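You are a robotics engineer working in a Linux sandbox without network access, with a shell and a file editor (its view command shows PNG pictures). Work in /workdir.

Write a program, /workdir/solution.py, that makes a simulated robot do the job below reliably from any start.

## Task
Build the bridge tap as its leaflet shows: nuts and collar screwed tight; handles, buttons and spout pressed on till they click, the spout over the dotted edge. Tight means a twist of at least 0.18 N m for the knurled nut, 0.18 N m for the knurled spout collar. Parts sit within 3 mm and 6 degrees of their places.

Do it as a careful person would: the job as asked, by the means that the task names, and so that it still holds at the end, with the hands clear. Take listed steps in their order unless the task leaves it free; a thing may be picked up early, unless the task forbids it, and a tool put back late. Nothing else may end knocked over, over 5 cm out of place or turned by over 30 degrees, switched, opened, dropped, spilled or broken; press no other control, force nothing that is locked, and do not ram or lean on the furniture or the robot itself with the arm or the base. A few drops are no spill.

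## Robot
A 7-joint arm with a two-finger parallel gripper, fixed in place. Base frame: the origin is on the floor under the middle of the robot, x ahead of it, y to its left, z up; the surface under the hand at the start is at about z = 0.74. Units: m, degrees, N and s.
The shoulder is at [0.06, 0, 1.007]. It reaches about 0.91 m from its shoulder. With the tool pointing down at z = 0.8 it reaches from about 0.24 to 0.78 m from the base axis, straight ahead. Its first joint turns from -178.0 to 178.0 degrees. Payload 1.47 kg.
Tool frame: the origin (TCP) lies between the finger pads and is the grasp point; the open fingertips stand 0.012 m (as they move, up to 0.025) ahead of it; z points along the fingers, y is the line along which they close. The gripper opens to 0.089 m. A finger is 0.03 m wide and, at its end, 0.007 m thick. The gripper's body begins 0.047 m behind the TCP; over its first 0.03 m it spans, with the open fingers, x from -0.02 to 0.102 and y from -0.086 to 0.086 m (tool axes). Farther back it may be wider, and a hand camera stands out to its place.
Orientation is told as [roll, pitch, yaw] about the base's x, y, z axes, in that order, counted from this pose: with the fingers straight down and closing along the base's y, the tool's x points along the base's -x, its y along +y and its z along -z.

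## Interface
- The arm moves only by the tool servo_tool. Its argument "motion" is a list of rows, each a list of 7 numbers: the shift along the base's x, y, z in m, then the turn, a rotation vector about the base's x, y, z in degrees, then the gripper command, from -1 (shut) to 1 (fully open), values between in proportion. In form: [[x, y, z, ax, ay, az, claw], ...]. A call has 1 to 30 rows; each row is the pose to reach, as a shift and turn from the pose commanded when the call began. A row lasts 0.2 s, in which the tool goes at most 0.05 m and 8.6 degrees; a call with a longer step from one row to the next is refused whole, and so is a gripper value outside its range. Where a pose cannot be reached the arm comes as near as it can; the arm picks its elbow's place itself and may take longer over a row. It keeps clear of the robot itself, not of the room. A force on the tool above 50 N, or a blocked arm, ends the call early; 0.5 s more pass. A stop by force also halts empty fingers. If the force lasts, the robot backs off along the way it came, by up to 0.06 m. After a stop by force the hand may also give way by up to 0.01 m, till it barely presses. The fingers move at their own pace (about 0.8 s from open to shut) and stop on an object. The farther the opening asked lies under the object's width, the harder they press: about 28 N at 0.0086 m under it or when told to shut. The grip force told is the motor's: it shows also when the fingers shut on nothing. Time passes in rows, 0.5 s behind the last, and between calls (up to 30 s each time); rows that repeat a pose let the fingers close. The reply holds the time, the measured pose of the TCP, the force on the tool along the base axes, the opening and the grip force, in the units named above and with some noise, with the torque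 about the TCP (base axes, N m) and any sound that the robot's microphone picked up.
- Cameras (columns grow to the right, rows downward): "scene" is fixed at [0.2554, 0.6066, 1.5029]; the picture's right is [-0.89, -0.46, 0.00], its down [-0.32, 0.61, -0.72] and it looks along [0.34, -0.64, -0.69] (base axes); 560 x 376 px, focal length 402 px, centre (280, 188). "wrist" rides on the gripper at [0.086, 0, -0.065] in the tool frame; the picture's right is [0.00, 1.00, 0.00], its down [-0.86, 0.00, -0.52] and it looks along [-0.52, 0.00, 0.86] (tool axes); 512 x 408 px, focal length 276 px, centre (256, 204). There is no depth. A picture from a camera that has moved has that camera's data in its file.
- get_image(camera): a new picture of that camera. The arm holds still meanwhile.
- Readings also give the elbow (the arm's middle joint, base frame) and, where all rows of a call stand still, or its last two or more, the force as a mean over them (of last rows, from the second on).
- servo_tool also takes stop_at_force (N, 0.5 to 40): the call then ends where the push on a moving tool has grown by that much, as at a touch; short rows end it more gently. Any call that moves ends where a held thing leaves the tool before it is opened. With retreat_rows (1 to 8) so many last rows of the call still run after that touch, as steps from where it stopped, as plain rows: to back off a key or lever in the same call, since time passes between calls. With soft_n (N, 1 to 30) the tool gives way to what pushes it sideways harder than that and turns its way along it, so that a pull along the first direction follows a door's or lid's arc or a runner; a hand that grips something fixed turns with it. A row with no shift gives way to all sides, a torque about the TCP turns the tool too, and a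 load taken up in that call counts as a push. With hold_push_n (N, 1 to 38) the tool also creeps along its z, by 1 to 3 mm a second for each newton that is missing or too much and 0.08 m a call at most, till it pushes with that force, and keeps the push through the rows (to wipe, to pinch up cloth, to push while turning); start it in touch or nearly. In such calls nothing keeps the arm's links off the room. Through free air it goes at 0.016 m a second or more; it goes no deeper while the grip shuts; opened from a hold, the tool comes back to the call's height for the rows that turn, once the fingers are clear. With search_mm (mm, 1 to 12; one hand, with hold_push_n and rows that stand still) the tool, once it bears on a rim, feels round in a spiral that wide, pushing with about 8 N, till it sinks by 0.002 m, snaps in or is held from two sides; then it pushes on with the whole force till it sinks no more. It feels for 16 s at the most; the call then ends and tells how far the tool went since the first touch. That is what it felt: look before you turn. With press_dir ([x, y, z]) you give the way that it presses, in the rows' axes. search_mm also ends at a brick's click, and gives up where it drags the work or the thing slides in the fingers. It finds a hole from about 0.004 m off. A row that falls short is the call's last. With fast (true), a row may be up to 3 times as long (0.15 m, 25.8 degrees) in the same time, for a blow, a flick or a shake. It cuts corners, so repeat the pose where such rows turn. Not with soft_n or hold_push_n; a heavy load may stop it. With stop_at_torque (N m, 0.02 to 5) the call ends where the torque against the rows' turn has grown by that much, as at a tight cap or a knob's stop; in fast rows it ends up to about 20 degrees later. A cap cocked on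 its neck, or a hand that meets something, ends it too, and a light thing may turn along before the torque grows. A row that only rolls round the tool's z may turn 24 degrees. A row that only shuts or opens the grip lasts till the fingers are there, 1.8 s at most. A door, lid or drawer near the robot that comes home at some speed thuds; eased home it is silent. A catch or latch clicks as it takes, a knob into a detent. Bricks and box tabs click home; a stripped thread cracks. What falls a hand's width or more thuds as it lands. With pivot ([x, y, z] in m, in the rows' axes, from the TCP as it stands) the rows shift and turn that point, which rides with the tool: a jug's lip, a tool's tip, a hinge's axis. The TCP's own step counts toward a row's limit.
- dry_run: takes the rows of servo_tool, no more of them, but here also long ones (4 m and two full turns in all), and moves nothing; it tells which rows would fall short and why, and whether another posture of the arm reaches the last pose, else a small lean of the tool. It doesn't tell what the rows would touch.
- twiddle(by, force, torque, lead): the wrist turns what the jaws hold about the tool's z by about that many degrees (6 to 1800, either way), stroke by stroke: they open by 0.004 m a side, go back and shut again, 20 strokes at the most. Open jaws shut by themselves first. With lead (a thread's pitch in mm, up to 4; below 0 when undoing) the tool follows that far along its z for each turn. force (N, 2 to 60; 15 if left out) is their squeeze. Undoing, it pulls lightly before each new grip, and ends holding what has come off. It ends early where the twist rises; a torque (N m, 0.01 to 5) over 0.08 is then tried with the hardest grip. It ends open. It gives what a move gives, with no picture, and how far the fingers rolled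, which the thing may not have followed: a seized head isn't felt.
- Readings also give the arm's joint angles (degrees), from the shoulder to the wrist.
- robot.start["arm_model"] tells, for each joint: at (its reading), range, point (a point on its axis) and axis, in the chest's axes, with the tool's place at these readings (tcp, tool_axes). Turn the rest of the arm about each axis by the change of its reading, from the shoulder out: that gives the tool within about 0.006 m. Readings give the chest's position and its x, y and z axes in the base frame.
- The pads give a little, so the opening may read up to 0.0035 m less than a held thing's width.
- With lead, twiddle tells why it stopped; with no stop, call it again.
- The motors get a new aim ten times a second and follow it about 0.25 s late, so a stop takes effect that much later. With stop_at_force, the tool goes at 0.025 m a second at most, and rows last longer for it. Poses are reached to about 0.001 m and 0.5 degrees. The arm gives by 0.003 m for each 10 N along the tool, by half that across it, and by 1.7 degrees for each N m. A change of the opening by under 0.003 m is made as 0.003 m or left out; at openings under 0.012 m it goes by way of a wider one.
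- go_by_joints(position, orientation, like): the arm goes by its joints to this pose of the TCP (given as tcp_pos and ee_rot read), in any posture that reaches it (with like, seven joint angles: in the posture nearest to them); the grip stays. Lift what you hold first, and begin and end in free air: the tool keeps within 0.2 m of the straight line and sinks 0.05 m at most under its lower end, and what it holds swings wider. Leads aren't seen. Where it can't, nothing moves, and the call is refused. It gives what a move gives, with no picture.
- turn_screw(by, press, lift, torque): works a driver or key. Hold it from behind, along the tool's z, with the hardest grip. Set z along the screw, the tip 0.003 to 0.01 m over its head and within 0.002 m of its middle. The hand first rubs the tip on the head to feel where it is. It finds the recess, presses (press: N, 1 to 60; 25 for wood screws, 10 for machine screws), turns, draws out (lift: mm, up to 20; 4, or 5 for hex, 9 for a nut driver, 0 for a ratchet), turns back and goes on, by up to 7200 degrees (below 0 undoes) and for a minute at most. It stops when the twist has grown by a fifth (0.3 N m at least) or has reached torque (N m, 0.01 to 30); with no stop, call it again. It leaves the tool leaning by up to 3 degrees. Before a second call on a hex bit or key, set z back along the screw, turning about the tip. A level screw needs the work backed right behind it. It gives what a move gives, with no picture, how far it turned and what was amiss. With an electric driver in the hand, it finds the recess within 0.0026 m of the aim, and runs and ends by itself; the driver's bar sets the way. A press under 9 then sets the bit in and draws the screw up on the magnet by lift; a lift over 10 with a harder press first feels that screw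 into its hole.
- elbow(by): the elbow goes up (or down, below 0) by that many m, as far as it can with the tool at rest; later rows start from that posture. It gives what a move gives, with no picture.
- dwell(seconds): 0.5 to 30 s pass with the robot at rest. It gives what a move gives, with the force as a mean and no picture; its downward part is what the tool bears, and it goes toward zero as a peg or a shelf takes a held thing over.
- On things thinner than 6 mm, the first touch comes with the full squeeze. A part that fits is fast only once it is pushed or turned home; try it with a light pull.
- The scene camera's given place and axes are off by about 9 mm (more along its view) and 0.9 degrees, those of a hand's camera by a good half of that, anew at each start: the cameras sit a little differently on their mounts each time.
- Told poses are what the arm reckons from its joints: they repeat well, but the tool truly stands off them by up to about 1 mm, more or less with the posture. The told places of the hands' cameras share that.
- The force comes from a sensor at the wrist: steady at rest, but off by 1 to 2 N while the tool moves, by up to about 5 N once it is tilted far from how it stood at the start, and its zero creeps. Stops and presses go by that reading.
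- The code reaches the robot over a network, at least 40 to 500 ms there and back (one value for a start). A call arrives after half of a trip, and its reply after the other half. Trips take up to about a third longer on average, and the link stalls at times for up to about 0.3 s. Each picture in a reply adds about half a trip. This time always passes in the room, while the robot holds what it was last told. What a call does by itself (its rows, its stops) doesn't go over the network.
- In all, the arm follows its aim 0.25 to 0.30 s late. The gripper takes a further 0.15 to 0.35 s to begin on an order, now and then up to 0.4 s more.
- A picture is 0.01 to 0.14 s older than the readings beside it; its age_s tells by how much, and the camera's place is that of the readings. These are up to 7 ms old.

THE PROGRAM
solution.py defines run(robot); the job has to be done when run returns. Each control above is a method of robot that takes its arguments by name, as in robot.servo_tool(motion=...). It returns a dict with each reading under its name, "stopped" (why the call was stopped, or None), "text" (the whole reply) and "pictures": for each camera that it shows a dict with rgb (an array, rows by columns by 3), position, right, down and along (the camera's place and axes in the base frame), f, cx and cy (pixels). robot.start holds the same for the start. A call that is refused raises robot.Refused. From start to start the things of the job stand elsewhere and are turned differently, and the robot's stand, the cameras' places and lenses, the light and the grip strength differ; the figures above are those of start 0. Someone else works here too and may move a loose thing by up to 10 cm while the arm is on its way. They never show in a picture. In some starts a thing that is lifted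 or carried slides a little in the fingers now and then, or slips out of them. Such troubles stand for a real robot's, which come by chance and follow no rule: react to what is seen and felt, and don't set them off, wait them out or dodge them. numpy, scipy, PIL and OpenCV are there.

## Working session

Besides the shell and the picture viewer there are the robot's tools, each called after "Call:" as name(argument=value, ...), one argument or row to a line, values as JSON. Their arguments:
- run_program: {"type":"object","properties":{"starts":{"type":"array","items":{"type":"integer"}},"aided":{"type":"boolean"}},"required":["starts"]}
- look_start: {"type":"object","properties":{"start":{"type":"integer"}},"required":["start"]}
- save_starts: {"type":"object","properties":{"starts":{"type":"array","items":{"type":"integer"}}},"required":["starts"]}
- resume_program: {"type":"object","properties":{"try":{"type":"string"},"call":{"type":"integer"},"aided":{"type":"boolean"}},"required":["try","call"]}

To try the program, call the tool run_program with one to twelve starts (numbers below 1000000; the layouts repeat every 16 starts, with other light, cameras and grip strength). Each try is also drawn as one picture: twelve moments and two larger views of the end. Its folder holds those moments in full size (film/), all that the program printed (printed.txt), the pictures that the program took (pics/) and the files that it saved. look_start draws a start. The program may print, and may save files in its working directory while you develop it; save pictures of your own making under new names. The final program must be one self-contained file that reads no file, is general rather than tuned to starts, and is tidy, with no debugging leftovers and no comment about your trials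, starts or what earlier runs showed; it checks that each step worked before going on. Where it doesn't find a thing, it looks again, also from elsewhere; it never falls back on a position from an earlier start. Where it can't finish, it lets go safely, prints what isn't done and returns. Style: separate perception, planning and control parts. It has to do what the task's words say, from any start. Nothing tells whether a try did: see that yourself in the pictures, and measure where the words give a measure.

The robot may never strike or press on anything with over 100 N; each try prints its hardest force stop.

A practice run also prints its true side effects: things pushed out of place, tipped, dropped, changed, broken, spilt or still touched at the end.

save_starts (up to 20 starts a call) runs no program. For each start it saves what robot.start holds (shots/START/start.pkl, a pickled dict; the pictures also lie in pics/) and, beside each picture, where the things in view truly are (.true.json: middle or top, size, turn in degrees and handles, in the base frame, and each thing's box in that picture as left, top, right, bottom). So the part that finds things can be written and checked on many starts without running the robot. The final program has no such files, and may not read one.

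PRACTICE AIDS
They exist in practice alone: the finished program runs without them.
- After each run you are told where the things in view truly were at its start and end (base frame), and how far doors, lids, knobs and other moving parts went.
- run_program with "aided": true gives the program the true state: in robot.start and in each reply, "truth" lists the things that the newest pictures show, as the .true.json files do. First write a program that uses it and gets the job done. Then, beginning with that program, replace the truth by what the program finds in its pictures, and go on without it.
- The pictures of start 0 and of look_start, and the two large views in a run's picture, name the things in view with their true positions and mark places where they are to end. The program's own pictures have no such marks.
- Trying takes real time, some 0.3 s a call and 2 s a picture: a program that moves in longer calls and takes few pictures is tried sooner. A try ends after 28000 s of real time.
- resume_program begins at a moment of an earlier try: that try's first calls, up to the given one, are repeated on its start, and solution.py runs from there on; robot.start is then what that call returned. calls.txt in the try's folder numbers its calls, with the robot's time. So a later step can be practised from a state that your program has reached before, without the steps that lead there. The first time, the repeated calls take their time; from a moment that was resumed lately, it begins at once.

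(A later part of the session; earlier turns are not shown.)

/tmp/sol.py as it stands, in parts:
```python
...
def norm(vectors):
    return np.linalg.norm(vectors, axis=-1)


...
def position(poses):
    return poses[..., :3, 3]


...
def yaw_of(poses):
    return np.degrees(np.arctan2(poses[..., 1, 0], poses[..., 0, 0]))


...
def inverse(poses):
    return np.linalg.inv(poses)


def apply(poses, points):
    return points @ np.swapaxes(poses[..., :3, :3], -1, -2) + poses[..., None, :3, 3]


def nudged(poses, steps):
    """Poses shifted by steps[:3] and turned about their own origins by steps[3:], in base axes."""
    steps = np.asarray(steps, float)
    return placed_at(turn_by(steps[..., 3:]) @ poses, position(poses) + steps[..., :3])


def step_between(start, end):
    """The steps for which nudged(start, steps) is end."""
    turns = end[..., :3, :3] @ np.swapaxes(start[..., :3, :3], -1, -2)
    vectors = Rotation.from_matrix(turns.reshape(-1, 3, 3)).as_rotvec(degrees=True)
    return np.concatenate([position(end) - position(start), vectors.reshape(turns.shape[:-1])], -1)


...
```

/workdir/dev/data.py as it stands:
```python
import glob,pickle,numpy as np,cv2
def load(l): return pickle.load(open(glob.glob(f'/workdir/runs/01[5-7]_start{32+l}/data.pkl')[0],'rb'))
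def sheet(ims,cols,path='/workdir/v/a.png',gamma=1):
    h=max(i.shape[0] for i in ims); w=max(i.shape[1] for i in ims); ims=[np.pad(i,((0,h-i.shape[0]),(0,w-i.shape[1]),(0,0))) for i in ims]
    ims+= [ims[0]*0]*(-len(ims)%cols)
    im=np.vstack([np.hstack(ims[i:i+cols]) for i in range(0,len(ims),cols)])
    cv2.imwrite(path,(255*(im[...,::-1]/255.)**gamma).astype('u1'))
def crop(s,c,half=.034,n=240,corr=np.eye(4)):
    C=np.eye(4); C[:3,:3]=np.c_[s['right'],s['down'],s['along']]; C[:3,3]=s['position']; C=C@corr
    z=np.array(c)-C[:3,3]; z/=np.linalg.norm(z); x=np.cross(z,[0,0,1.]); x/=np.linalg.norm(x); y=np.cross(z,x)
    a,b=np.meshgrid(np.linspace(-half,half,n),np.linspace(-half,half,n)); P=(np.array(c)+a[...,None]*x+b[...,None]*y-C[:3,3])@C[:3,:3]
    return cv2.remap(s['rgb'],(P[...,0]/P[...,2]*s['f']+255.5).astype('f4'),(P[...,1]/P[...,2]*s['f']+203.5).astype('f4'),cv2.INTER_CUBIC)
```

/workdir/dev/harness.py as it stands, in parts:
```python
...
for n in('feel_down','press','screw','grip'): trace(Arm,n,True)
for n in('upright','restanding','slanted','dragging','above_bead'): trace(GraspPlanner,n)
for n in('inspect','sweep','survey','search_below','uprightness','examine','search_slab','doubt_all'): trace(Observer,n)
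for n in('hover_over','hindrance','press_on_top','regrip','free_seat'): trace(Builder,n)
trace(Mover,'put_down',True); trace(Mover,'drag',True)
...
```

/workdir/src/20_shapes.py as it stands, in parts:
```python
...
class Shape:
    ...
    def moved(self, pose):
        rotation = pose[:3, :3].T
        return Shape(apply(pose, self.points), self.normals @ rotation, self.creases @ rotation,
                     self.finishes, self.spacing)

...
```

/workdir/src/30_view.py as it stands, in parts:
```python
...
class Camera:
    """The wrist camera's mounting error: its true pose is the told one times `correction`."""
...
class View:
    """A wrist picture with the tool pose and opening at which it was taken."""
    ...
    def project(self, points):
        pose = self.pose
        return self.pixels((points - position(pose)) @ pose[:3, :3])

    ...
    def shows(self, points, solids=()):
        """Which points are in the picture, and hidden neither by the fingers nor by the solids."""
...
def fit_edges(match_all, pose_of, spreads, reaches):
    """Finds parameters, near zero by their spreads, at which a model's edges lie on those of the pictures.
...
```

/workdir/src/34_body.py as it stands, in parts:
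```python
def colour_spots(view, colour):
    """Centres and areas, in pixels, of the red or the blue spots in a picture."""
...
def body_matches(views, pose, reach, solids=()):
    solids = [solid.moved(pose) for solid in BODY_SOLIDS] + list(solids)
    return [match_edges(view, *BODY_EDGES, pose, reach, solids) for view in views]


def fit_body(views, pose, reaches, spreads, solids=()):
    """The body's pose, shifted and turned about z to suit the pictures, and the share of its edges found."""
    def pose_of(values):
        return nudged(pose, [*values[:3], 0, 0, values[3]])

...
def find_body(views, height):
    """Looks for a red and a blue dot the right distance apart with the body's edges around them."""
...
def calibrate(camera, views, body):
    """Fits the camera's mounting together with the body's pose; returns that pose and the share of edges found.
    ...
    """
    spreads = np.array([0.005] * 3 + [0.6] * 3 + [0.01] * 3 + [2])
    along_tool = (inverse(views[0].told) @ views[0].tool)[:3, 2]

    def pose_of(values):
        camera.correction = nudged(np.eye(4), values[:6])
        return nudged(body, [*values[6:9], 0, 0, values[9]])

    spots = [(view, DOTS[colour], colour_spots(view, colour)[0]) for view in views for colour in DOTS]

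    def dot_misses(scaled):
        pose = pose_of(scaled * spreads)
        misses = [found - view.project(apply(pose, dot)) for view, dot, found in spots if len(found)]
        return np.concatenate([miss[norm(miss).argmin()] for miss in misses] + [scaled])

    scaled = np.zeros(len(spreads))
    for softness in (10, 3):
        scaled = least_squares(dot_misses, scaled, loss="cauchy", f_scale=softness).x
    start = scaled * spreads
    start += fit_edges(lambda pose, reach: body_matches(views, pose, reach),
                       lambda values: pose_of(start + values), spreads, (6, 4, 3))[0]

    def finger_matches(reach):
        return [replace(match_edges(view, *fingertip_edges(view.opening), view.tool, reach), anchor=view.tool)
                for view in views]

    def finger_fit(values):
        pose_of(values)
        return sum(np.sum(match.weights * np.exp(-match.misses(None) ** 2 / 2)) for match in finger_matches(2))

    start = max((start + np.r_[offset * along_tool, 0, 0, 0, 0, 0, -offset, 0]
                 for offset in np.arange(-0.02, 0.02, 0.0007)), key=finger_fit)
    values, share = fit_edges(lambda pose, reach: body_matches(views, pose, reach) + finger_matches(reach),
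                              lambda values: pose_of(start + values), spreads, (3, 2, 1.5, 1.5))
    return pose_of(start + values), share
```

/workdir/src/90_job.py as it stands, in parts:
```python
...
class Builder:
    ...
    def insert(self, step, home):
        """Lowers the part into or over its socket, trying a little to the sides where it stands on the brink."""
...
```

```bash
cd /workdir; sed -i "s/'dragging','above_bead'/'dragging'/; s/'press_on_top','regrip'/'press_on_top','press_on_arch','regrip'/" dev/harness.py; python3 dev/build.py /tmp/sol.py; cat dev/build.py dev/t_plan.py dev/exp_top.py dev/resume.py dev/replay.py; ls runs runs/* | tail -80
```

```text
undefined set()
unused ['run', '_']
foreign attrs on own objects set()
2542 lines; long: 3
"concatenate src -> given path (default /workdir/solution.py), and look for undefined names / long lines"
import glob,sys,ast,builtins,re
s=''.join(open(f).read() for f in sorted(glob.glob('/workdir/src/*.py')))
s=re.sub(r'\n+(?=(?:@dataclass|@lru_cache|class |def |# =====.*\n# [A-Z]))','\n\n\n',s)
s=re.sub(r'(\n(?:@dataclass|@lru_cache).*|\n# =====.*\n# [A-Z].*\n# =====.*XXX)\n\n\n',r'\1\n',s)
open(sys.argv[1] if len(sys.argv)>1 else '/workdir/solution.py','w').write(s)
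t=ast.parse(s); defined=set(dir(builtins)); attrs=set(); used=[]; 
for n in ast.walk(t):
    if isinstance(n,(ast.FunctionDef,ast.ClassDef)): defined.add(n.name)
    elif isinstance(n,ast.arg): defined.add(n.arg)
    elif isinstance(n,ast.alias): defined.add((n.asname or n.name))
    elif isinstance(n,ast.ExceptHandler) and n.name: defined.add(n.name)
    elif isinstance(n,ast.Name) and isinstance(n.ctx,ast.Store): defined.add(n.id)
    elif isinstance(n,ast.Name): used.append(n.id)
    elif isinstance(n,ast.Attribute): (defined.add(n.attr) if isinstance(n.ctx,ast.Store) else attrs.add(n.attr))
print('undefined',set(used)-defined)
print('unused',[n for n in defined-set(dir(builtins))-set(used)-attrs if not n.startswith('__')])
print('foreign attrs on own objects',{a for a in re.findall(r'self\.(?:arm|scene|paths|mover|observer|grasps|kinematics)?\.?(\w+)',s) if a not in defined})
print(len(s.splitlines()),'lines; long:',sum(len(l)>120 for l in s.splitlines()))
from base import *
import os
TIPS={SEAT:5.5,RED_CARTRIDGE:32,BLUE_CARTRIDGE:32,NUT:2,SHROUD:3,HANDLE:23,RED_BUTTON:6,BLUE_BUTTON:6,BUSH:6,COLLAR:8}
def scene_of(l):
    d,cam=calibrated(l); V=views(d,cam,'high'); sc=Scene(); sc.body=d['body']; sc.map_fixtures(V); sc.unknown_below=0; f=f'/workdir/v/parts{l}.pkl'
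    if not os.path.exists(f):
        out=[]
        for i,t in enumerate(d['parts']):
            k=KIND[t['name']]; W=[v for v,s in zip(views(d,cam,f'close {i} '),[s for s in d['shots'] if s['tag'].startswith(f'close {i} ')]) if truth_at(s,t)]
            if len(W)<2:
                c=np.array(t['centre']); W=sorted([View(s,cam,s['tool'],s['opening']) for s in d['shots'] if truth_at(s,t)],key=lambda v:norm(position(v.pose)-c)); W=[v for v in W if v.shows(c[None],sc.fixtures())[0]][:3]
            p=Part(k,recognise(k,W,np.array(t['centre']),sc.ground())[0]); sc.refine(p,W); out.append((t['name'],p.pose,t['tilt']))
        pickle.dump(out,open(f,'wb'))
    for n,P,t in pickle.load(open(f,'rb')): sc.loose.append(Part(KIND[n],P)); sc.loose[-1].true_tilt=t
    return d,sc
if __name__=='__main__':
  for l in map(int,sys.argv[1:]):
    d,sc=scene_of(l); kin=Kinematics(d['start']); gp=GraspPlanner(Pathfinder(kin,sc)); J=np.zeros(7); print('layout',l)
    for k in SMALL_KINDS:
        for p in [p for p in sc.loose if p.kind is k]:
            t0=time.time(); msg=''
            for it in range(4):
                g=gp.upright(p,TIPS[k]*MM,J) if p.stands else None
                if g: msg+=' direct'+' TIGHT'*bool(g.opening-g.width<.01); break
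                msg+=' [tilt %.0f R %.2f'%(tilt_of(p.pose),norm((p.middle-kin.shoulder)[:2])); r=gp.restanding(p)
                if r is None and sc.loose[0].kind is SPOUT and sc.loose[0].pose[2,3]>0: msg+=' SPOUT AWAY'; r=gp.restanding(sc.loose[0]); msg+=str(r and (position(inverse(sc.board)@r[1]).round(2),lean_of(r[0].pose).round(),position(r[0].pose))); sc.loose[0].pose=r[1]; r=gp.restanding(p)
                if r is None: msg+=' FAIL]'; break
                g,pl=r; loc=apply(inverse(g.pose),k.shape.middle[None])[0]
                msg+=' w%.0f gap%.0f pick %.0f place %.0f ->%.0f aloft %.0f mid(%.0f,%.0f)]'%(g.width*1e3,(g.opening-g.width)*1e3,180-tilt_of(p.pose@g.pose),180-tilt_of(pl@g.pose),tilt_of(pl),gap_under(k,pl[None],sc.ground())[0]*1e3,loc[0]*1e3,(tip_reach(g.width)-loc[2])*1e3)
                tl=tilt_of(pl); rt=0 if tl<20 else 90 if abs(tl-90)<20 else tl
                pl=placed_at(turn_by(unit(np.cross(axis_of(pl),Z)+1e-9*X)*(tl-rt))@pl,position(pl)); p.pose=shift(z=-gap_under(k,pl[None],sc.ground())[0])@pl
            if 'AWAY' in msg or 'FAIL' in msg or time.time()-t0>3: print('  ',k.name,'(%.0f)'%p.true_tilt,msg,'%.1fs'%(time.time()-t0))
            sc.loose.remove(p)
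    t0=time.time(); p=sc.loose[0];  pl=sc.body@shift(z=.095)@turn(Z,180)
    sc.mounted=[Part(HANDLE,shift(0,y*MM,.138)) for y in(90,-90)]+[Part(COLLAR,shift(z=.114))]
    g=gp.slanted(p,pl); print('   spout',None if g is None else (position(g.pose)+axis_of(g.pose)*.02,axis_of(g.pose),g.pose[:3,0]),'%.1fs'%(time.time()-t0))
import glob,pickle
G=globals()
for f in sorted(glob.glob('/workdir/src/*.py'))+['/workdir/dev/resume.py']: exec(compile(open(f).read(),f,'exec'),G)
np.set_printoptions(precision=1,suppress=True,linewidth=200)
def run(robot):
    b=resumed(robot,'/workdir/runs/025_start96',1333,14); arm=b.arm; st=LEAFLET[14]; shots=[]
    def tr(tag):
        r=robot.get_image(camera='wrist'); shots.append(dict(r['pictures']['wrist'],tag=tag,tool=arm.pose,opening=arm.opening,truth=r.get('truth')))
        print(tag,[(t['name'][:8],t['centre'],t.get('tilt'),t.get('yaw')) for t in r['truth'] if 'swan' in t['name'] or 'body' in t['name']])
    arm.free_force=arm.force-Z; arm.press(10,0); tr('pressed')
    b.mover.release(); tr('released'); sp=b.scene.loose[0]; arm.withdraw(.05); tr('withdrawn')
    top=b.scene.body@st.place@shift(.055,0,.217); way=unit(position(b.scene.body@st.place@shift(z=.02))-position(top))
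    tools=top@turn(Z,(90,-90))@shift(z=tip_reach(0))@DOWN; j,ok=b.paths.kinematics.solve(tools); print(j,ok); T=tools[np.abs(j[:,6]).argmin()]
    b.mover.travel(shift(z=.04)@T); arm.open_to(0); tr('above'); arm.settle(shift(z=.008)@T)
    print('touch',arm.feel_down(.014),(position(arm.pose)-position(T))*1e3,way*10)
    line=arm.aim
    for F in (6,10,14,18,22,26,30,34,38,42):
        arm.slide(nudged(shift(z=arm.pose[2,3]-line[2,3])@line,arm.kinematics.give(arm.joints,F*way)),.003,hold=3)
        line=shift_by(arm.YIELD*(arm.force-arm.free_force+F*way)*[1,1,0])@line
        print(F,arm.force-arm.free_force,(position(arm.pose)-position(T))*1e3,arm.clicked)
    tr('max'); arm.slide(shift(z=arm.pose[2,3]-line[2,3])@line,.006,hold=2); arm.withdraw(.04); tr('end')
# rebuilds a Builder from a saved try, to go on from one of its calls
import glob,pickle
G=globals()
def resumed(robot,path,call,mounted):
    d=pickle.load(open(path+'/data.pkl','rb'))
    class R:
        start=dict(d['start'],**{k:v for k,v in robot.start.items() if k not in('pictures','arm_model','chest position')}); Refused=robot.Refused
        def __getattr__(s,n): return getattr(robot,n)
    b=Builder(R()); shots=[s for s in d['shots'] if s['call']<=call]; cam=b.observer.camera; cam.correction=shots[-1]['corr']
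    sv=[s for s in shots if s['tag'].startswith('survey')]; sc=b.scene; sc.body=shots[len(sv)]['body']
    sc.map_fixtures([View(s,cam,s['tool'],s['opening']) for s in sv[:-7]]); sc.unknown_below=0
    sc.body=([s for s in d['shots'] if s['call']>call]+shots[-1:])[0]['body']; sc.loose=[]
    while len(sc.mounted)<mounted: st=b.to_do.pop(0); sc.mounted.append(Part(st.kind,st.place))
    if shots[-1]['held']:
        k={k.name:k for k in SMALL_KINDS+[SPOUT]}[shots[-1]['held'][0]]; b.arm.held=Part(k,shots[-1]['held'][1]); w=k.bands[0].width
        b.arm.grasp=Grasp(inverse(b.arm.held.pose),w,w+.014); b.arm.asked_opening=0
    return b
from base import *
import re
KN={k.name:k for k in SMALL_KINDS+[SPOUT]}
def replay(path):
    d=pickle.load(open(path+'/data.pkl','rb')); cam=Camera(); cam.correction=d['shots'][-1]['corr']
    for s in d['shots']: s['v']=View(s,cam,s['tool'],s['opening'])
    sv=[s for s in d['shots'] if s['tag'].startswith('survey')]; d['over']=[s['v'] for s in sv[:-7]]
    sc=Scene(); sc.body=d['shots'][len(sv)]['body']; sc.map_fixtures(d['over']); sc.unknown_below=0
    return d,sc
def triples(d,tag='find/inspect',n=3):
    out=[];cur=[]
    for s in d['shots']:
        if s['tag']==tag:
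            cur.append(s)
            if len(cur)==n: out.append(cur); cur=[]
        else: cur=[]
    return out
def aim_of(S):
    "the point that the cameras were aimed at (bearing unknown): centre column planes + height"
    A=[s['v'].told[:3,0] for s in S]+[Z*.3]; b=[s['v'].told[:3,0]@position(s['v'].told) for s in S]+[.3*.76]
    return np.linalg.lstsq(np.array(A),np.array(b),rcond=None)[0]
def trues(S):
    out=[]
    for s in S[::-1]:
        for t in s['truth']:
            if t['name'] in KIND and all(norm(np.subtract(t['centre'],u['centre']))>.004 for u in out): out.append(t)
    return out
film.png
log.txt
pics
printed.txt
solution.py

runs/025_start99:
calls.txt
data.pkl
film
film.png
log.txt
pics
printed.txt
solution.py

runs/026_start106:
arm.pkl
calls.txt
film
film.png
pics
printed.txt
solution.py

runs/027_start112:
calls.txt
film
film.png
pics
printed.txt
solution.py

runs/027_start113:
calls.txt
film
film.png
pics
printed.txt
solution.py

runs/027_start118:
calls.txt
film
film.png
pics
printed.txt
solution.py

runs/027_start119:
calls.txt
film
film.png
pics
printed.txt
solution.py

runs/027_start121:
calls.txt
film
film.png
pics
printed.txt
solution.py

runs/027_start123:
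calls.txt
film
film.png
pics
printed.txt
solution.py

runs/028_start96:
calls.txt
film
film.png
pics
printed.txt
solution.py
```

```bash
cd /workdir/dev; cat base.py; export OMP_NUM_THREADS=1; (timeout 560 python3 t_plan.py 0 1 2 3 4 5 6 7 > /tmp/p1.txt 2>&1 &) ; timeout 560 python3 t_plan.py 8 9 10 11 12 13 14 15 > /tmp/p2.txt 2>&1; sleep 5; cut -c1-260 /tmp/p1.txt /tmp/p2.txt; awk 'length>120' /tmp/sol.py
```

```text
import sys,glob,time,pickle
sys.path.insert(0,'/workdir/dev')
def _load(names,g):
    for f in sorted(glob.glob('/workdir/src/*.py')):
        if int(f.split('/')[-1][:2]) in names: exec(compile(open(f).read(),f,'exec'),g)
_load(range(100),globals())
from data import *
np.set_printoptions(precision=3,suppress=True,linewidth=170)
def views(d,cam,tag): return [View(s,cam,s['tool'],s['opening']) for s in d['shots'] if s['tag'].startswith(tag)]
def overlay(v,c,pts,half=.034,n=260,g=.75):
    C=v.pose; z=unit(c-position(C)); x=unit(np.cross(z,Z)); y=np.cross(z,x)
    a,b=np.meshgrid(np.linspace(-half,half,n),np.linspace(-half,half,n))
    im=cv2.remap(v.rgb.astype('f4')/255,v.project(c+a[...,None]*x+b[...,None]*y).astype('f4'),None,cv2.INTER_CUBIC); im=(255*np.clip(im,0,1)**g).astype('u1')
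    for P,col in pts:
        r=P-position(C); r=r*(norm(c-position(C))/(r@z))[:,None]; uv=(np.c_[r@x,r@y]+half)/(2*half)*(n-1)
        for u in uv: cv2.circle(im,tuple(np.round(u*16).astype(int).tolist()),10,col,-1,cv2.LINE_AA,4)
    return im
KIND={'valve seat':SEAT,'red tap cartridge':RED_CARTRIDGE,'blue tap cartridge':BLUE_CARTRIDGE,'knurled nut':NUT,'valve shroud':SHROUD,'cross handle':HANDLE,'red index button':RED_BUTTON,'blue index button':BLUE_BUTTON,'spout bush':BUSH,'knurled spout collar':COLLAR}
def calibrated(l):
    d=load(l); cam=Camera(); cam.correction,d['body']=pickle.load(open('/workdir/v/cal.pkl','rb'))[l]; return d,cam
def truth_at(s,t):
    "the true entry for part t when picture s was taken (it may have been moved)"
    c=[u for u in s['truth'] if u['name']==t['name'] and norm(np.subtract(u['centre'],t['centre']))<.003]
    return c[0] if c else None
def ground_of(B): return [s.moved(B) for s in(box((-900,900),(-900,900),(-112,-12)),box((-125,125),(-370,370),(-40,0)),box((-54,54),(-129,129),(0,50)))]
def show(v,k,T,half=.034,n=200):
    o=k.shape.outline(position(inverse(T)@v.pose)); return overlay(v,apply(T,k.shape.middle[None])[0],[(apply(T,o.points),(0,255,0))],half,n)
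layout 0
   spout (array([-0.   , -0.003,  0.105]), array([ 0.   ,  0.5  , -0.866]), array([-0.   , -0.866, -0.5  ])) 1.7s
layout 1
   spout (array([0.   , 0.001, 0.107]), array([ 0.   ,  0.5  , -0.866]), array([-0.   , -0.866, -0.5  ])) 1.6s
layout 2
   spout (array([-0.   , -0.003,  0.105]), array([ 0.   ,  0.5  , -0.866]), array([-0.   , -0.866, -0.5  ])) 1.6s
layout 3
   spout (array([0.   , 0.006, 0.121]), array([ 0.   ,  0.707, -0.707]), array([-0.   , -0.707, -0.707])) 1.6s
layout 4
   spout (array([0.   , 0.001, 0.107]), array([ 0.   ,  0.5  , -0.866]), array([-0.   , -0.866, -0.5  ])) 1.1s
layout 5
   spout (array([-0.   , -0.003,  0.105]), array([ 0.   ,  0.5  , -0.866]), array([-0.   , -0.866, -0.5  ])) 0.7s
layout 6
   spout (array([0.   , 0.001, 0.107]), array([ 0.   ,  0.5  , -0.866]), array([-0.   , -0.866, -0.5  ])) 1.5s
layout 7
   spout (array([0.   , 0.001, 0.107]), array([ 0.   ,  0.5  , -0.866]), array([-0.   , -0.866, -0.5  ])) 1.6s
layout 8
   red cartridge (0)  [tilt 0 R 0.64 w24 gap14 pick 0 place 0 ->0 aloft -0 mid(-6,24)] direct 3.7s
   valve shroud (20)  [tilt 22 R 0.77 SPOUT AWAY(array([-0.09, -0.41, -0.  ]), np.float64(90.0), array([-0.   , -0.019,  0.11 ])) w44 gap14 pick 39 place 52 ->0 aloft -0 mid(-5,4)] direct 0.8s
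   spout (array([-0.   , -0.006,  0.1  ]), array([ 0.   ,  0.707, -0.707]), array([-0.   , -0.707, -0.707])) 1.1s
layout 9
   spout (array([0.   , 0.01 , 0.108]), array([ 0.   ,  0.707, -0.707]), array([-0.   , -0.707, -0.707])) 1.9s
layout 10
   knurled nut (0)  [tilt 0 R 0.86 SPOUT AWAY(array([ 0.15,  0.27, -0.  ]), np.float64(30.0), array([0.   , 0.019, 0.139])) FAIL] 0.5s
   red button (0)  [tilt 0 R 0.72 SPOUT AWAY(array([ 0.15,  0.33, -0.  ]), np.float64(90.0), array([0.   , 0.017, 0.11 ])) FAIL] 1.6s
   spout (array([0.   , 0.009, 0.104]), array([-0.   , -0.5  , -0.866]), array([ 0.   ,  0.866, -0.5  ])) 0.2s
layout 11
   spout (array([0.   , 0.   , 0.109]), array([ 0.   ,  0.5  , -0.866]), array([-0.   , -0.866, -0.5  ])) 0.9s
layout 12
   valve shroud (0)  [tilt 0 R 0.81 SPOUT AWAY(array([-0.26,  0.3 , -0.  ]), np.float64(90.0), array([-0.   , -0.017,  0.11 ])) w44 gap14 pick 22 place 22 ->0 aloft 0 mid(-5,8)] direct 0.8s
   spout (array([-0.   , -0.006,  0.1  ]), array([ 0.   ,  0.707, -0.707]), array([-0.   , -0.707, -0.707])) 0.5s
layout 13
   spout (array([-0.   , -0.003,  0.105]), array([ 0.   ,  0.5  , -0.866]), array([-0.   , -0.866, -0.5  ])) 1.1s
layout 14
   cross handle (0)  [tilt 0 R 0.80 SPOUT AWAY(array([-0.26,  0.3 , -0.  ]), np.float64(90.0), array([-0.   , -0.017,  0.11 ])) w22 gap14 pick 23 place 22 ->0 aloft -0 mid(-10,-3)] direct 1.3s
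   spout (array([-0.   , -0.006,  0.1  ]), array([ 0.   ,  0.707, -0.707]), array([-0.   , -0.707, -0.707])) 0.5s
layout 15
   red cartridge (0)  [tilt 0 R 0.75 SPOUT AWAY(array([-0.14, -0.51, -0.  ]), np.float64(90.0), array([-0.   , -0.019,  0.11 ])) w24 gap14 pick 8 place 7 ->0 aloft -0 mid(1,21)] direct 3.6s
   spout (array([-0.   , -0.002,  0.14 ]), array([ 0.   ,  0.866, -0.5  ]), array([-0.   , -0.5  , -0.866])) 0.5s
        """Centres and radii of spheres that cover the upper arm, the elbow, the forearm with its crook, and the wrist."""
        cost += 400 * np.maximum(0, 0.014 - distance_to(self.scene.ground()[:2] + self.scene.standing(subject), rays).min(1))
        """Presses the spout harder than the pads can: on top of its arch, and toward its socket so that it can't jam."""
```

```bash
cd /workdir; ls -d runs/*start{103,111,113,119}; grep -n -B2 -A3 "don't agree" runs/*start{103,111}/log.txt | cut -c1-220; cat > dev/t_x.py <<'E'
from replay import *
for path in sys.argv[1:]:
    d=pickle.load(open(path+'/data.pkl','rb')); sv=[s for s in d['shots'] if s['tag'].startswith('survey')]
    print(path,len(sv)); 
    for s in sv: print(s['tag'],s['call'],s['body'] is not None and (position(s['body']),round(yaw_of(s['body']),1)),step_between(np.eye(4),s['corr']))
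    print([t for t in sv[-1]['truth'] if 'body' in t['name']])
E
cd dev; OMP_NUM_THREADS=1 python3 t_x.py ../runs/*start111 | cut -c1-250
```

```text
runs/025_start103
runs/025_start111
runs/027_start113
runs/027_start119
runs/025_start103/log.txt-1-INJECT {'weak': {8, 14}, 'slip': {9, 14}, 'screw': {13}}
runs/025_start103/log.txt:2:#48 64s survey() !! the pictures of the tap's body don't agree | tcp [ 362.8 -560.3  922.8] w88.7 F[ 0. -0. -0.]
runs/025_start103/log.txt:3:trying again, as the pictures of the tap's body don't agree
runs/025_start103/log.txt-4-#101 136s survey() ->   cpu41
runs/025_start103/log.txt-5-#112 181s inspect(<valve seat [ 475.8 -268.8  758.3] tilt 4 e124>) -> <valve seat [ 475.9 -268.2  756.7] tilt 0 e138>  cpu8
runs/025_start103/log.txt-6-#112 181s upright(<valve seat [ 475.9 -268.2  756.7] tilt 0 e138>, 0.0055, ) -> <g w24/38 lean 0> 
--
runs/025_start111/log.txt-1-INJECT {'weak': {2, 14}, 'slip': {5, 14}, 'screw': {13}}
runs/025_start111/log.txt:2:#46 65s survey() !! the pictures of the tap's body don't agree | tcp [631.9 -42.2 920.1] w88.9 F[0. 0. 0.]
runs/025_start111/log.txt:3:trying again, as the pictures of the tap's body don't agree
runs/025_start111/log.txt-4-#95 128s survey() ->   cpu43
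runs/025_start111/log.txt-5-#107 174s inspect(<valve seat [557.5 -11.4 758.7] tilt 8 e119>) -> <valve seat [557.5 -11.7 756.9] tilt 0 e130>  cpu6
runs/025_start111/log.txt-6-#107 174s upright(<valve seat [557.5 -11.7 756.9] tilt 0 e130>, 0.0055, ) -> <g w24/38 lean 0> 
../runs/025_start111 30
survey/_find_body 4 False [0. 0. 0. 0. 0. 0.]
survey 7 (array([0.637, 0.049, 0.752]), np.float64(0.4)) [0. 0. 0. 0. 0. 0.]
survey 10 (array([0.637, 0.049, 0.752]), np.float64(0.4)) [0. 0. 0. 0. 0. 0.]
survey 13 (array([0.637, 0.049, 0.752]), np.float64(0.4)) [0. 0. 0. 0. 0. 0.]
survey 16 (array([0.637, 0.049, 0.752]), np.float64(0.4)) [0. 0. 0. 0. 0. 0.]
survey 19 (array([0.637, 0.049, 0.752]), np.float64(0.4)) [0. 0. 0. 0. 0. 0.]
survey 22 (array([0.637, 0.049, 0.752]), np.float64(0.4)) [0. 0. 0. 0. 0. 0.]
survey 25 (array([0.637, 0.049, 0.752]), np.float64(0.4)) [0. 0. 0. 0. 0. 0.]
survey 28 (array([0.638, 0.05 , 0.748]), np.float64(0.1)) [0. 0. 0. 0. 0. 0.]
survey 31 (array([0.638, 0.05 , 0.748]), np.float64(0.1)) [0. 0. 0. 0. 0. 0.]
survey 34 (array([0.638, 0.05 , 0.748]), np.float64(0.1)) [0. 0. 0. 0. 0. 0.]
survey 37 (array([0.638, 0.05 , 0.748]), np.float64(0.1)) [0. 0. 0. 0. 0. 0.]
survey 40 (array([0.638, 0.05 , 0.748]), np.float64(0.1)) [0. 0. 0. 0. 0. 0.]
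survey 43 (array([0.638, 0.05 , 0.748]), np.float64(0.1)) [0. 0. 0. 0. 0. 0.]
survey 46 (array([0.638, 0.05 , 0.748]), np.float64(0.1)) [0. 0. 0. 0. 0. 0.]
survey/_find_body 52 (array([0.641, 0.05 , 0.756]), np.float64(2.4)) [ 0.004  0.011 -0.009  1.264 -0.936 -0.542]
survey 55 (array([0.637, 0.052, 0.752]), np.float64(-0.3)) [ 0.004  0.011 -0.009  1.264 -0.936 -0.542]
survey 58 (array([0.637, 0.052, 0.752]), np.float64(-0.3)) [ 0.004  0.011 -0.009  1.264 -0.936 -0.542]
survey 62 (array([0.637, 0.052, 0.752]), np.float64(-0.3)) [ 0.004  0.011 -0.009  1.264 -0.936 -0.542]
survey 65 (array([0.637, 0.052, 0.752]), np.float64(-0.3)) [ 0.004  0.011 -0.009  1.264 -0.936 -0.542]
survey 68 (array([0.637, 0.052, 0.752]), np.float64(-0.3)) [ 0.004  0.011 -0.009  1.264 -0.936 -0.542]
survey 71 (array([0.637, 0.052, 0.752]), np.float64(-0.3)) [ 0.004  0.011 -0.009  1.264 -0.936 -0.542]
survey 74 (array([0.637, 0.052, 0.752]), np.float64(-0.3)) [ 0.004  0.011 -0.009  1.264 -0.936 -0.542]
survey 77 (array([0.639, 0.052, 0.753]), np.float64(-0.7)) [ 0.004  0.011 -0.009  1.264 -0.936 -0.542]
survey 80 (array([0.639, 0.052, 0.753]), np.float64(-0.7)) [ 0.004  0.011 -0.009  1.264 -0.936 -0.542]
survey 83 (array([0.639, 0.052, 0.753]), np.float64(-0.7)) [ 0.004  0.011 -0.009  1.264 -0.936 -0.542]
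survey 86 (array([0.639, 0.052, 0.753]), np.float64(-0.7)) [ 0.004  0.011 -0.009  1.264 -0.936 -0.542]
survey 89 (array([0.639, 0.052, 0.753]), np.float64(-0.7)) [ 0.004  0.011 -0.009  1.264 -0.936 -0.542]
survey 92 (array([0.639, 0.052, 0.753]), np.float64(-0.7)) [ 0.004  0.011 -0.009  1.264 -0.936 -0.542]
survey 95 (array([0.639, 0.052, 0.753]), np.float64(-0.7)) [ 0.004  0.011 -0.009  1.264 -0.936 -0.542]
[{'name': 'tap body', 'centre': [0.64, 0.05, 0.814], 'size': [0.26, 0.11, 0.124], 'yaw': -90.0, 'tilt': 0, 'foot_top_z': [0.752, 0.876]}]
```

```bash
cd /workdir; cat > dev/t_x.py <<'E'
from replay import *
K=np.array([1e3,1e3,1e3,1,1,1])
src=open('/workdir/src/34_body.py').read().replace("    start = scaled * spreads\n","    start = scaled * spreads\n    print('dots',start*1,np.abs(dot_misses(scaled)[:-10]).round(0))\n").replace("    def finger_matches","    print('edges',start)\n    def finger_matches").replace("    values, share = fit_edges(lambda pose, reach: body_matches(views, pose, reach) + f","    print('fing',start)\n    values, share = fit_edges(lambda pose, reach: body_matches(views, pose, reach) + f")
exec(src)
np.set_printoptions(precision=4)
for path in sys.argv[1:]:
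    d=pickle.load(open(path+'/data.pkl','rb')); sv=[s for s in d['shots'] if s['tag'].startswith('survey')]
    print(path,step_between(np.eye(4),d['shots'][-1]['corr']))
    for S in (sv[8:15],sv[-7:]):
        cam=Camera(); V=[View(s,cam,s['tool'],s['opening']) for s in S]
        b,sh=calibrate(cam,V,S[0]['body']); print(position(b),yaw_of(b),sh,step_between(np.eye(4),cam.correction))
        for v in V: print([ (colour_spots(v,c)[0].round().tolist()) for c in DOTS],[v.project(apply(d['shots'][len(sv)+1]['body'],DOTS[c])).round() for c in DOTS],[v.shows(apply(b,DOTS[c][None]),moved(BODY_SOLIDS[1:],b))[0] for c in DOTS])
E
cd dev; OMP_NUM_THREADS=1 python3 t_x.py ../runs/*start111 ../runs/*start103| cut -c1-250
```

```text
../runs/025_start111 [-0.0017  0.0034 -0.0023  0.0616 -0.1881  0.4193]
dots [ 0.0044  0.0112 -0.0082  1.5622 -0.7485 -0.0415  0.0027  0.001   0.0054  2.5762] [  0.   1. 122. 158.   0.   4.   0.   2.  12.   0.   2.   2.   9.   0.   1.   0.   2.   1.   1. 626.   1.   0.  13.   0.   1.   1. 236.   5.]
edges [ 0.0048  0.0116 -0.0092  1.3762 -0.9996 -0.4358  0.0024  0.0005  0.0078  2.3339]
fing [ 0.0048  0.0118 -0.0096  1.3762 -0.9996 -0.4358  0.0024  0.0005  0.0082  2.3339]
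[0.6407 0.0503 0.7561] 2.4193980799007844 0.21496068 [ 0.0043  0.0112 -0.0093  1.2637 -0.9361 -0.5424]
[[[20.0, 14.0], [223.0, 253.0]], [[246.0, 280.0], [214.0, 321.0]]] [array([[221., 250.]]), array([[372., 126.]])] [np.True_, np.False_]
[[[510.0, 16.0], [136.0, 136.0], [508.0, 212.0], [458.0, 291.0], [174.0, 405.0]], [[71.0, 136.0], [293.0, 253.0]]] [array([[141., 125.]]), array([[290., 251.]])] [np.False_, np.True_]
[[[311.0, 40.0], [343.0, 294.0], [350.0, 305.0], [490.0, 359.0]], [[155.0, 205.0], [155.0, 391.0], [219.0, 393.0]]] [array([[306.,  42.]]), array([[156., 200.]])] [np.True_, np.True_]
[[[203.0, 164.0], [448.0, 280.0], [463.0, 289.0], [288.0, 391.0]], [[112.0, 88.0], [221.0, 321.0], [376.0, 403.0], [403.0, 404.0]]] [array([[202., 160.]]), array([[217., 317.]])] [np.True_, np.True_]
[[[316.0, 144.0], [287.0, 162.0], [5.0, 168.0]], [[382.0, 159.0], [378.0, 224.0], [175.0, 374.0]]] [array([[310., 143.]]), array([[ 406., -456.]])] [np.True_, np.False_]
[[[23.0, 154.0], [3.0, 160.0], [297.0, 287.0]], [[315.0, 110.0], [349.0, 285.0], [359.0, 328.0]]] [array([[293., 285.]]), array([[310., 110.]])] [np.True_, np.True_]
[[[5.0, 156.0], [332.0, 406.0]], [[7.0, 197.0]]] [array([[  8., 148.]]), array([[242., 204.]])] [np.True_, np.False_]
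dots [-0.0024  0.0011 -0.0028 -0.3518 -0.1364  0.7681  0.0013 -0.0028 -0.0012  0.01  ] [110. 245.   0.   1.   0.   0.   3.   2.   0.   1.   0.   0.   0.   0.   1.   0.   0.   1.   0.   1.   1.   2.   1.   0.   1.   0.]
edges [-0.0017  0.0032 -0.0023  0.0048 -0.1977  0.4191  0.0016 -0.0023 -0.0014  0.5767]
fing [-0.0017  0.0034 -0.0026  0.0048 -0.1977  0.4191  0.0016 -0.0023 -0.001   0.5767]
[0.6405 0.0494 0.7519] -0.08881416738150485 0.65333956 [-0.0017  0.0034 -0.0023  0.0616 -0.1881  0.4193]
[[[507.0, 245.0], [254.0, 403.0]], [[94.0, 179.0], [318.0, 241.0]]] [array([[143., 157.]]), array([[318., 241.]])] [np.False_, np.True_]
[[[250.0, 253.0]], [[373.0, 94.0], [284.0, 275.0], [263.0, 320.0]]] [array([[250., 253.]]), array([[369.,  91.]])] [np.True_, np.False_]
[[[370.0, 174.0], [358.0, 209.0], [67.0, 341.0]], [[173.0, 58.0], [151.0, 99.0], [445.0, 112.0], [82.0, 253.0], [74.0, 265.0]]] [array([[371., 174.]]), array([[174.,  58.]])] [np.True_, np.True_]
[[[52.0, 6.0], [299.0, 190.0]], [[468.0, 20.0], [313.0, 281.0], [255.0, 381.0]]] [array([[299., 190.]]), array([[468.,  20.]])] [np.True_, np.True_]
[[], [[480.0, 207.0], [218.0, 244.0]]] [array([[260., 208.]]), array([[480., 207.]])] [np.False_, np.True_]
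[[[48.0, 198.0], [74.0, 209.0], [508.0, 354.0], [493.0, 360.0]], [[274.0, 163.0], [98.0, 250.0], [44.0, 280.0]]] [array([[ 74., 209.]]), array([[272., 159.]])] [np.True_, np.False_]
[[[465.0, 219.0], [200.0, 308.0], [195.0, 321.0]], [[285.0, 111.0], [267.0, 155.0]]] [array([[465., 219.]]), array([[285., 110.]])] [np.True_, np.True_]
../runs/025_start103 [ 0.0023 -0.0001 -0.0009  0.212   0.6092  0.0112]
dots [ 0.0096  0.0176 -0.0131  3.409  -0.6647  1.7021 -0.0039  0.005   0.0052 -0.2438] [  0.   1. 173. 215.  91. 142.   1.   2.  10.   4.   3.   0.   1.   2.   2.   0.  10.   1.   1. 647.   0.   0.   9.   1.   0. 236.   5.   0.]
edges [ 0.0085  0.0161 -0.0134  3.1298 -0.3793  1.4337 -0.0041  0.0049  0.0054 -0.2799]
fing [ 0.0085  0.0058  0.0037  3.1298 -0.3793  1.4337 -0.0041  0.0049 -0.0145 -0.2799]
[ 0.4176 -0.4873  0.736 ] -45.00542891440651 0.23011321 [ 0.0078  0.0053  0.0042  3.0473 -0.2173  1.1338]
[[[450.0, 2.0], [450.0, 23.0], [424.0, 187.0], [222.0, 260.0]], [[191.0, 351.0]]] [array([[221., 270.]]), array([[373., 141.]])] [np.True_, np.False_]
[[[352.0, 273.0], [218.0, 282.0]], [[279.0, 260.0]]] [array([[120., 147.]]), array([[280., 270.]])] [np.False_, np.True_]
[[[293.0, 36.0], [44.0, 102.0], [508.0, 179.0], [128.0, 237.0], [112.0, 249.0], [127.0, 257.0], [301.0, 319.0], [306.0, 330.0], [352.0, 406.0]], [[140.0, 203.0], [179.0, 383.0], [213.0, 393.0], [142.0, 396.0], [245.0, 393.0], [179.0, 399.0], [200.0, 
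[[[182.0, 167.0], [488.0, 188.0], [471.0, 272.0], [422.0, 318.0], [434.0, 327.0]], [[204.0, 324.0], [370.0, 404.0]]] [array([[176., 175.]]), array([[203., 338.]])] [np.True_, np.True_]
[[[319.0, 147.0], [290.0, 166.0], [48.0, 193.0], [52.0, 236.0], [3.0, 302.0]], [[374.0, 259.0], [305.0, 289.0]]] [array([[315., 150.]]), array([[ 418., -515.]])] [np.True_, np.False_]
[[[440.0, 83.0], [2.0, 201.0], [296.0, 290.0]], [[316.0, 115.0], [300.0, 390.0]]] [array([[298., 301.]]), array([[312., 119.]])] [np.True_, np.True_]
[[[127.0, 119.0], [234.0, 319.0], [505.0, 326.0], [233.0, 333.0]], [[248.0, 97.0], [8.0, 305.0], [18.0, 331.0], [178.0, 334.0], [9.0, 354.0], [1.0, 376.0]]] [array([[525.,  97.]]), array([[241., 101.]])] [np.True_, np.True_]
dots [ 0.002  -0.0031 -0.0012 -0.1498  0.5     0.0738  0.0052 -0.0059  0.0008  1.2839] [  2.   2.   1.   3.   1.   5.   1.   1.   0.   0.   0.   0.   1.   1.   0.   0.   0.   0.   0.   0. 231. 629.   1.   0. 101. 350.   1.   0.]
edges [ 0.0025  0.0001 -0.0013  0.2017  0.5747 -0.0053  0.0058 -0.0074  0.002   1.4028]
fing [ 0.0025 -0.0001 -0.001   0.2017  0.5747 -0.0053  0.0058 -0.0074  0.0017  1.4028]
[ 0.4171 -0.4881  0.7517] -44.9166895695727 0.6451525 [ 0.0023 -0.0001 -0.0009  0.212   0.6092  0.0112]
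[[[443.0, 7.0], [417.0, 178.0], [211.0, 251.0]], [[367.0, 130.0], [183.0, 348.0]]] [array([[211., 252.]]), array([[365., 123.]])] [np.True_, np.False_]
[[[134.0, 132.0], [226.0, 277.0]], [[291.0, 252.0]]] [array([[136., 125.]]), array([[291., 252.]])] [np.False_, np.True_]
[[[307.0, 55.0], [339.0, 90.0], [59.0, 114.0], [139.0, 245.0], [123.0, 257.0], [138.0, 264.0], [308.0, 324.0], [313.0, 335.0], [478.0, 351.0]], [[153.0, 214.0], [158.0, 380.0], [188.0, 386.0], [220.0, 392.0], [152.0, 398.0], [250.0, 395.0], [194.0, 4
[[[201.0, 168.0], [228.0, 179.0], [506.0, 188.0], [486.0, 272.0], [134.0, 291.0], [433.0, 318.0], [446.0, 328.0]], [[217.0, 324.0], [376.0, 404.0]]] [array([[201., 168.]]), array([[217., 325.]])] [np.True_, np.True_]
[[[219.0, 107.0], [241.0, 157.0], [18.0, 226.0], [35.0, 233.0], [444.0, 244.0], [466.0, 338.0], [246.0, 398.0]], [[43.0, 207.0], [53.0, 331.0], [155.0, 334.0], [136.0, 346.0], [129.0, 357.0], [28.0, 371.0], [265.0, 396.0]]] [array([[218., 107.]]), ar
[[[190.0, 156.0], [433.0, 207.0], [446.0, 217.0], [484.0, 298.0]], [[206.0, 40.0], [398.0, 261.0], [255.0, 370.0], [325.0, 350.0], [311.0, 350.0], [342.0, 360.0], [320.0, 391.0], [330.0, 403.0]]] [array([[ 421., -466.]]), array([[206.,  40.]])] [np.F
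[[[143.0, 189.0], [162.0, 198.0], [418.0, 308.0], [330.0, 317.0], [335.0, 330.0]], [[225.0, 131.0], [244.0, 176.0], [286.0, 347.0], [136.0, 385.0], [198.0, 381.0], [220.0, 389.0], [200.0, 404.0]]] [array([[517., -41.]]), array([[225., 131.]])] [np.Fa
```

```bash
cd /workdir; ls runs/*/data.pkl | wc -l; du -sh runs; cat > dev/mk_cal.py <<'E'
from replay import *
out=[]
for f in sorted(glob.glob('/workdir/runs/*/data.pkl')):
    try: d=pickle.load(open(f,'rb'))
    except Exception as e: print(f,e); continue
    sv=[s for s in d['shots'] if s['tag'].startswith('survey') and 'body' in s]
    if len(sv)<14 or len(d['shots'])<=len(sv): continue
    cut=[i for i,s in enumerate(sv) if i and '_find' in s['tag'] and '_find' not in sv[i-1]['tag']]+[len(sv)]; a=0
    for c in cut:
        S=[{k:v for k,v in s.items() if k!='truth'} for s in sv[a:c]]; a=c
        out.append(dict(name=f.split('/')[-2],near=S[-7:],high=S[:-7],corr=d['shots'][-1]['corr'],body=d['shots'][len(sv)]['body']))
print(len(out)); pickle.dump(out,open('/workdir/v/cals.pkl','wb'))
E
cd dev; OMP_NUM_THREADS=1 python3 mk_cal.py; ls -la ../v/cals.pkl
```

```text
47
5.7G	runs
33
-rw-r--r-- 1 agent agent 311289568 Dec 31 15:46 ../v/cals.pkl
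```

```bash
cd /workdir; cat > /tmp/e.py <<'E'
import sys; sys.path.insert(0,'/workdir/dev')
from ed import *
print(open('/workdir/dev/ed.py').read())
E
python3 /tmp/e.py; python3 - <<'E'
p='/workdir/src/34_body.py'; s=open(p).read()
old=s[s.index("    spots = [(view, DOTS[colour]"):s.index("    start = scaled * spreads\n")]
new='''    spots = [(view, DOTS[colour], colour_spots(view, colour)[0]) for view in views for colour in DOTS
             if view.shows(apply(body, DOTS[colour][None]), moved(BODY_SOLIDS[1:], body))[0]]

    def dot_misses(scaled):
        pose = pose_of(scaled * spreads)
        misses = [found - view.project(apply(pose, dot)) for view, dot, found in spots if len(found)]
        return np.array([miss[norm(miss).argmin()] for miss in misses]).reshape(-1, 2)

    scaled = np.zeros(len(spreads))
    for reach in (30, 15, 8, 5):
        trust = np.exp(-(norm(dot_misses(scaled))[:, None] / reach) ** 2 / 2) / 2
        scaled = least_squares(lambda trial: np.r_[(trust * dot_misses(trial)).ravel(), trial], scaled).x
'''
open(p,'w').write(s.replace(old,new))
E
cat > dev/t_x.py <<'E'
from replay import *
K=np.array([1e3,1e3,1e3,1,1,1]); C=pickle.load(open('/workdir/v/cals.pkl','rb'))[int(sys.argv[1])::2]; R=np.random.default_rng(1)
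np.set_printoptions(precision=1)
for c in C:
    msg=c['name']
    for trial in range(3):
        cam=Camera(); V=[View(s,cam,s['tool'],s['opening']) for s in c['near']]; body=c['near'][0]['body']; E=np.eye(4)
        if trial:
            want=nudged(np.eye(4),R.normal(size=6)*[.005,.005,.005,.6,.6,.6]); E=c['corr']@inverse(want)
            for v in V: v.told=v.told@E
            H=[View(s,cam,s['tool'],s['opening']) for s in c['high']]
            for v in H: v.told=v.told@E
            b0=find_body(H[:1],.752)
            if b0 is None: msg+=' nobody'; continue
            body,_=fit_body(H,b0,(6,4,2),(.008,.008,.008,3))
        b,sh=calibrate(cam,V,body); e=step_between(c['corr'],E@cam.correction)*K
        msg+=' | %.2f %.1f %.2f'%(sh,norm(e[:3]),norm(e[3:]))+' BAD'*bool(sh<.4)
    print(msg,flush=True)
E
cd dev; export OMP_NUM_THREADS=1; (timeout 560 python3 t_x.py 0 > /tmp/p1.txt 2>&1 &) ; timeout 560 python3 t_x.py 1 > /tmp/p2.txt 2>&1; sleep 8; cat /tmp/p1.txt /tmp/p2.txt
```

```text
def sub(path,a,b):
    path='/workdir/'+path; s=open(path).read(); assert s.count(a)==1,(path,s.count(a),a); open(path,'w').write(s.replace(a,b))
def between(path,a,b,new):
    "replace from the start of a up to (not including) b"
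    path='/workdir/'+path; s=open(path).read(); assert s.count(a)==1,(path,s.count(a),a); i=s.index(a); j=s.index(b,i+1) if b else len(s); open(path,'w').write(s[:i]+new+s[j:])

018_start50 | 0.65 0.0 0.00 | 0.65 0.0 0.00 | 0.65 0.0 0.00
019_start50 | 0.65 0.0 0.00 | 0.65 0.0 0.00 | 0.65 0.0 0.00
019_start56 | 0.69 0.0 0.00 | 0.69 0.0 0.00 | 0.69 0.0 0.00
020_start50 | 0.65 0.0 0.00 | 0.65 0.0 0.00 | 0.64 0.0 0.00
020_start56 | 0.69 0.0 0.00 | 0.69 0.0 0.00 | 0.69 0.0 0.00
021_start65 | 0.63 0.0 0.00 | 0.63 0.0 0.00 | 0.64 0.0 0.00
021_start69 | 0.69 0.0 0.00 | 0.69 0.0 0.00 | 0.70 0.0 0.00
021_start73 | 0.52 0.0 0.00 | 0.52 0.0 0.00 | 0.52 0.0 0.00
021_start76 | 0.68 0.0 0.00 nobody nobody
021_start79 | 0.60 0.0 0.00 | 0.60 0.0 0.00 | 0.60 0.0 0.00
023_start89 | 0.69 0.0 0.00 | 0.69 0.0 0.00 | 0.69 0.0 0.00
023_start94 | 0.66 0.0 0.00 | 0.66 0.0 0.00 | 0.66 0.0 0.00
025_start101 | 0.66 0.0 0.00 | 0.66 0.0 0.00 | 0.66 0.0 0.00
025_start103 | 0.65 0.0 0.00 | 0.64 0.0 0.00 | 0.65 0.0 0.00
025_start111 | 0.61 0.3 0.07 | 0.61 0.4 0.07 | 0.61 0.3 0.07
025_start96 | 0.70 0.0 0.00 | 0.70 0.0 0.00 | 0.70 0.0 0.00
025_start99 | 0.63 0.0 0.00 | 0.63 0.0 0.00 | 0.63 0.0 0.00
018_start54 | 0.59 0.0 0.00 | 0.59 0.0 0.00 | 0.59 0.0 0.00
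019_start55 | 0.66 0.0 0.00 | 0.66 0.0 0.00 | 0.66 0.0 0.00
019_start59 | 0.73 0.0 0.00 | 0.73 0.0 0.00 | 0.73 0.0 0.00
020_start55 | 0.66 0.0 0.00 | 0.66 0.0 0.00 | 0.66 0.0 0.00
021_start64 | 0.73 0.0 0.00 | 0.73 0.0 0.00 | 0.73 0.0 0.00
021_start67 | 0.61 0.0 0.00 | 0.61 0.0 0.00 | 0.61 0.0 0.00
021_start72 | 0.65 0.0 0.00 | 0.65 0.0 0.00 | 0.65 0.0 0.00
021_start75 | 0.63 0.0 0.00 | 0.63 0.0 0.00 | 0.63 0.0 0.00
021_start77 | 0.67 0.0 0.00 | 0.67 0.0 0.00 | 0.67 0.0 0.00
023_start84 | 0.60 0.0 0.00 | 0.60 0.0 0.00 | 0.60 0.0 0.00
023_start90 | 0.57 0.0 0.00 | 0.57 0.0 0.00 | 0.57 0.0 0.00
025_start100 | 0.62 0.0 0.00 | 0.62 0.0 0.00 | 0.62 0.0 0.00
025_start103 | 0.66 0.5 0.15 | 0.66 0.5 0.15 | 0.66 0.5 0.15
025_start106 | 0.52 0.0 0.00 | 0.52 0.0 0.00 | 0.52 0.0 0.00
025_start111 | 0.66 0.0 0.00 | 0.65 0.0 0.00 | 0.65 0.0 0.00
025_start98 | 0.61 0.0 0.00 | 0.61 0.0 0.00 | 0.61 0.0 0.00
```

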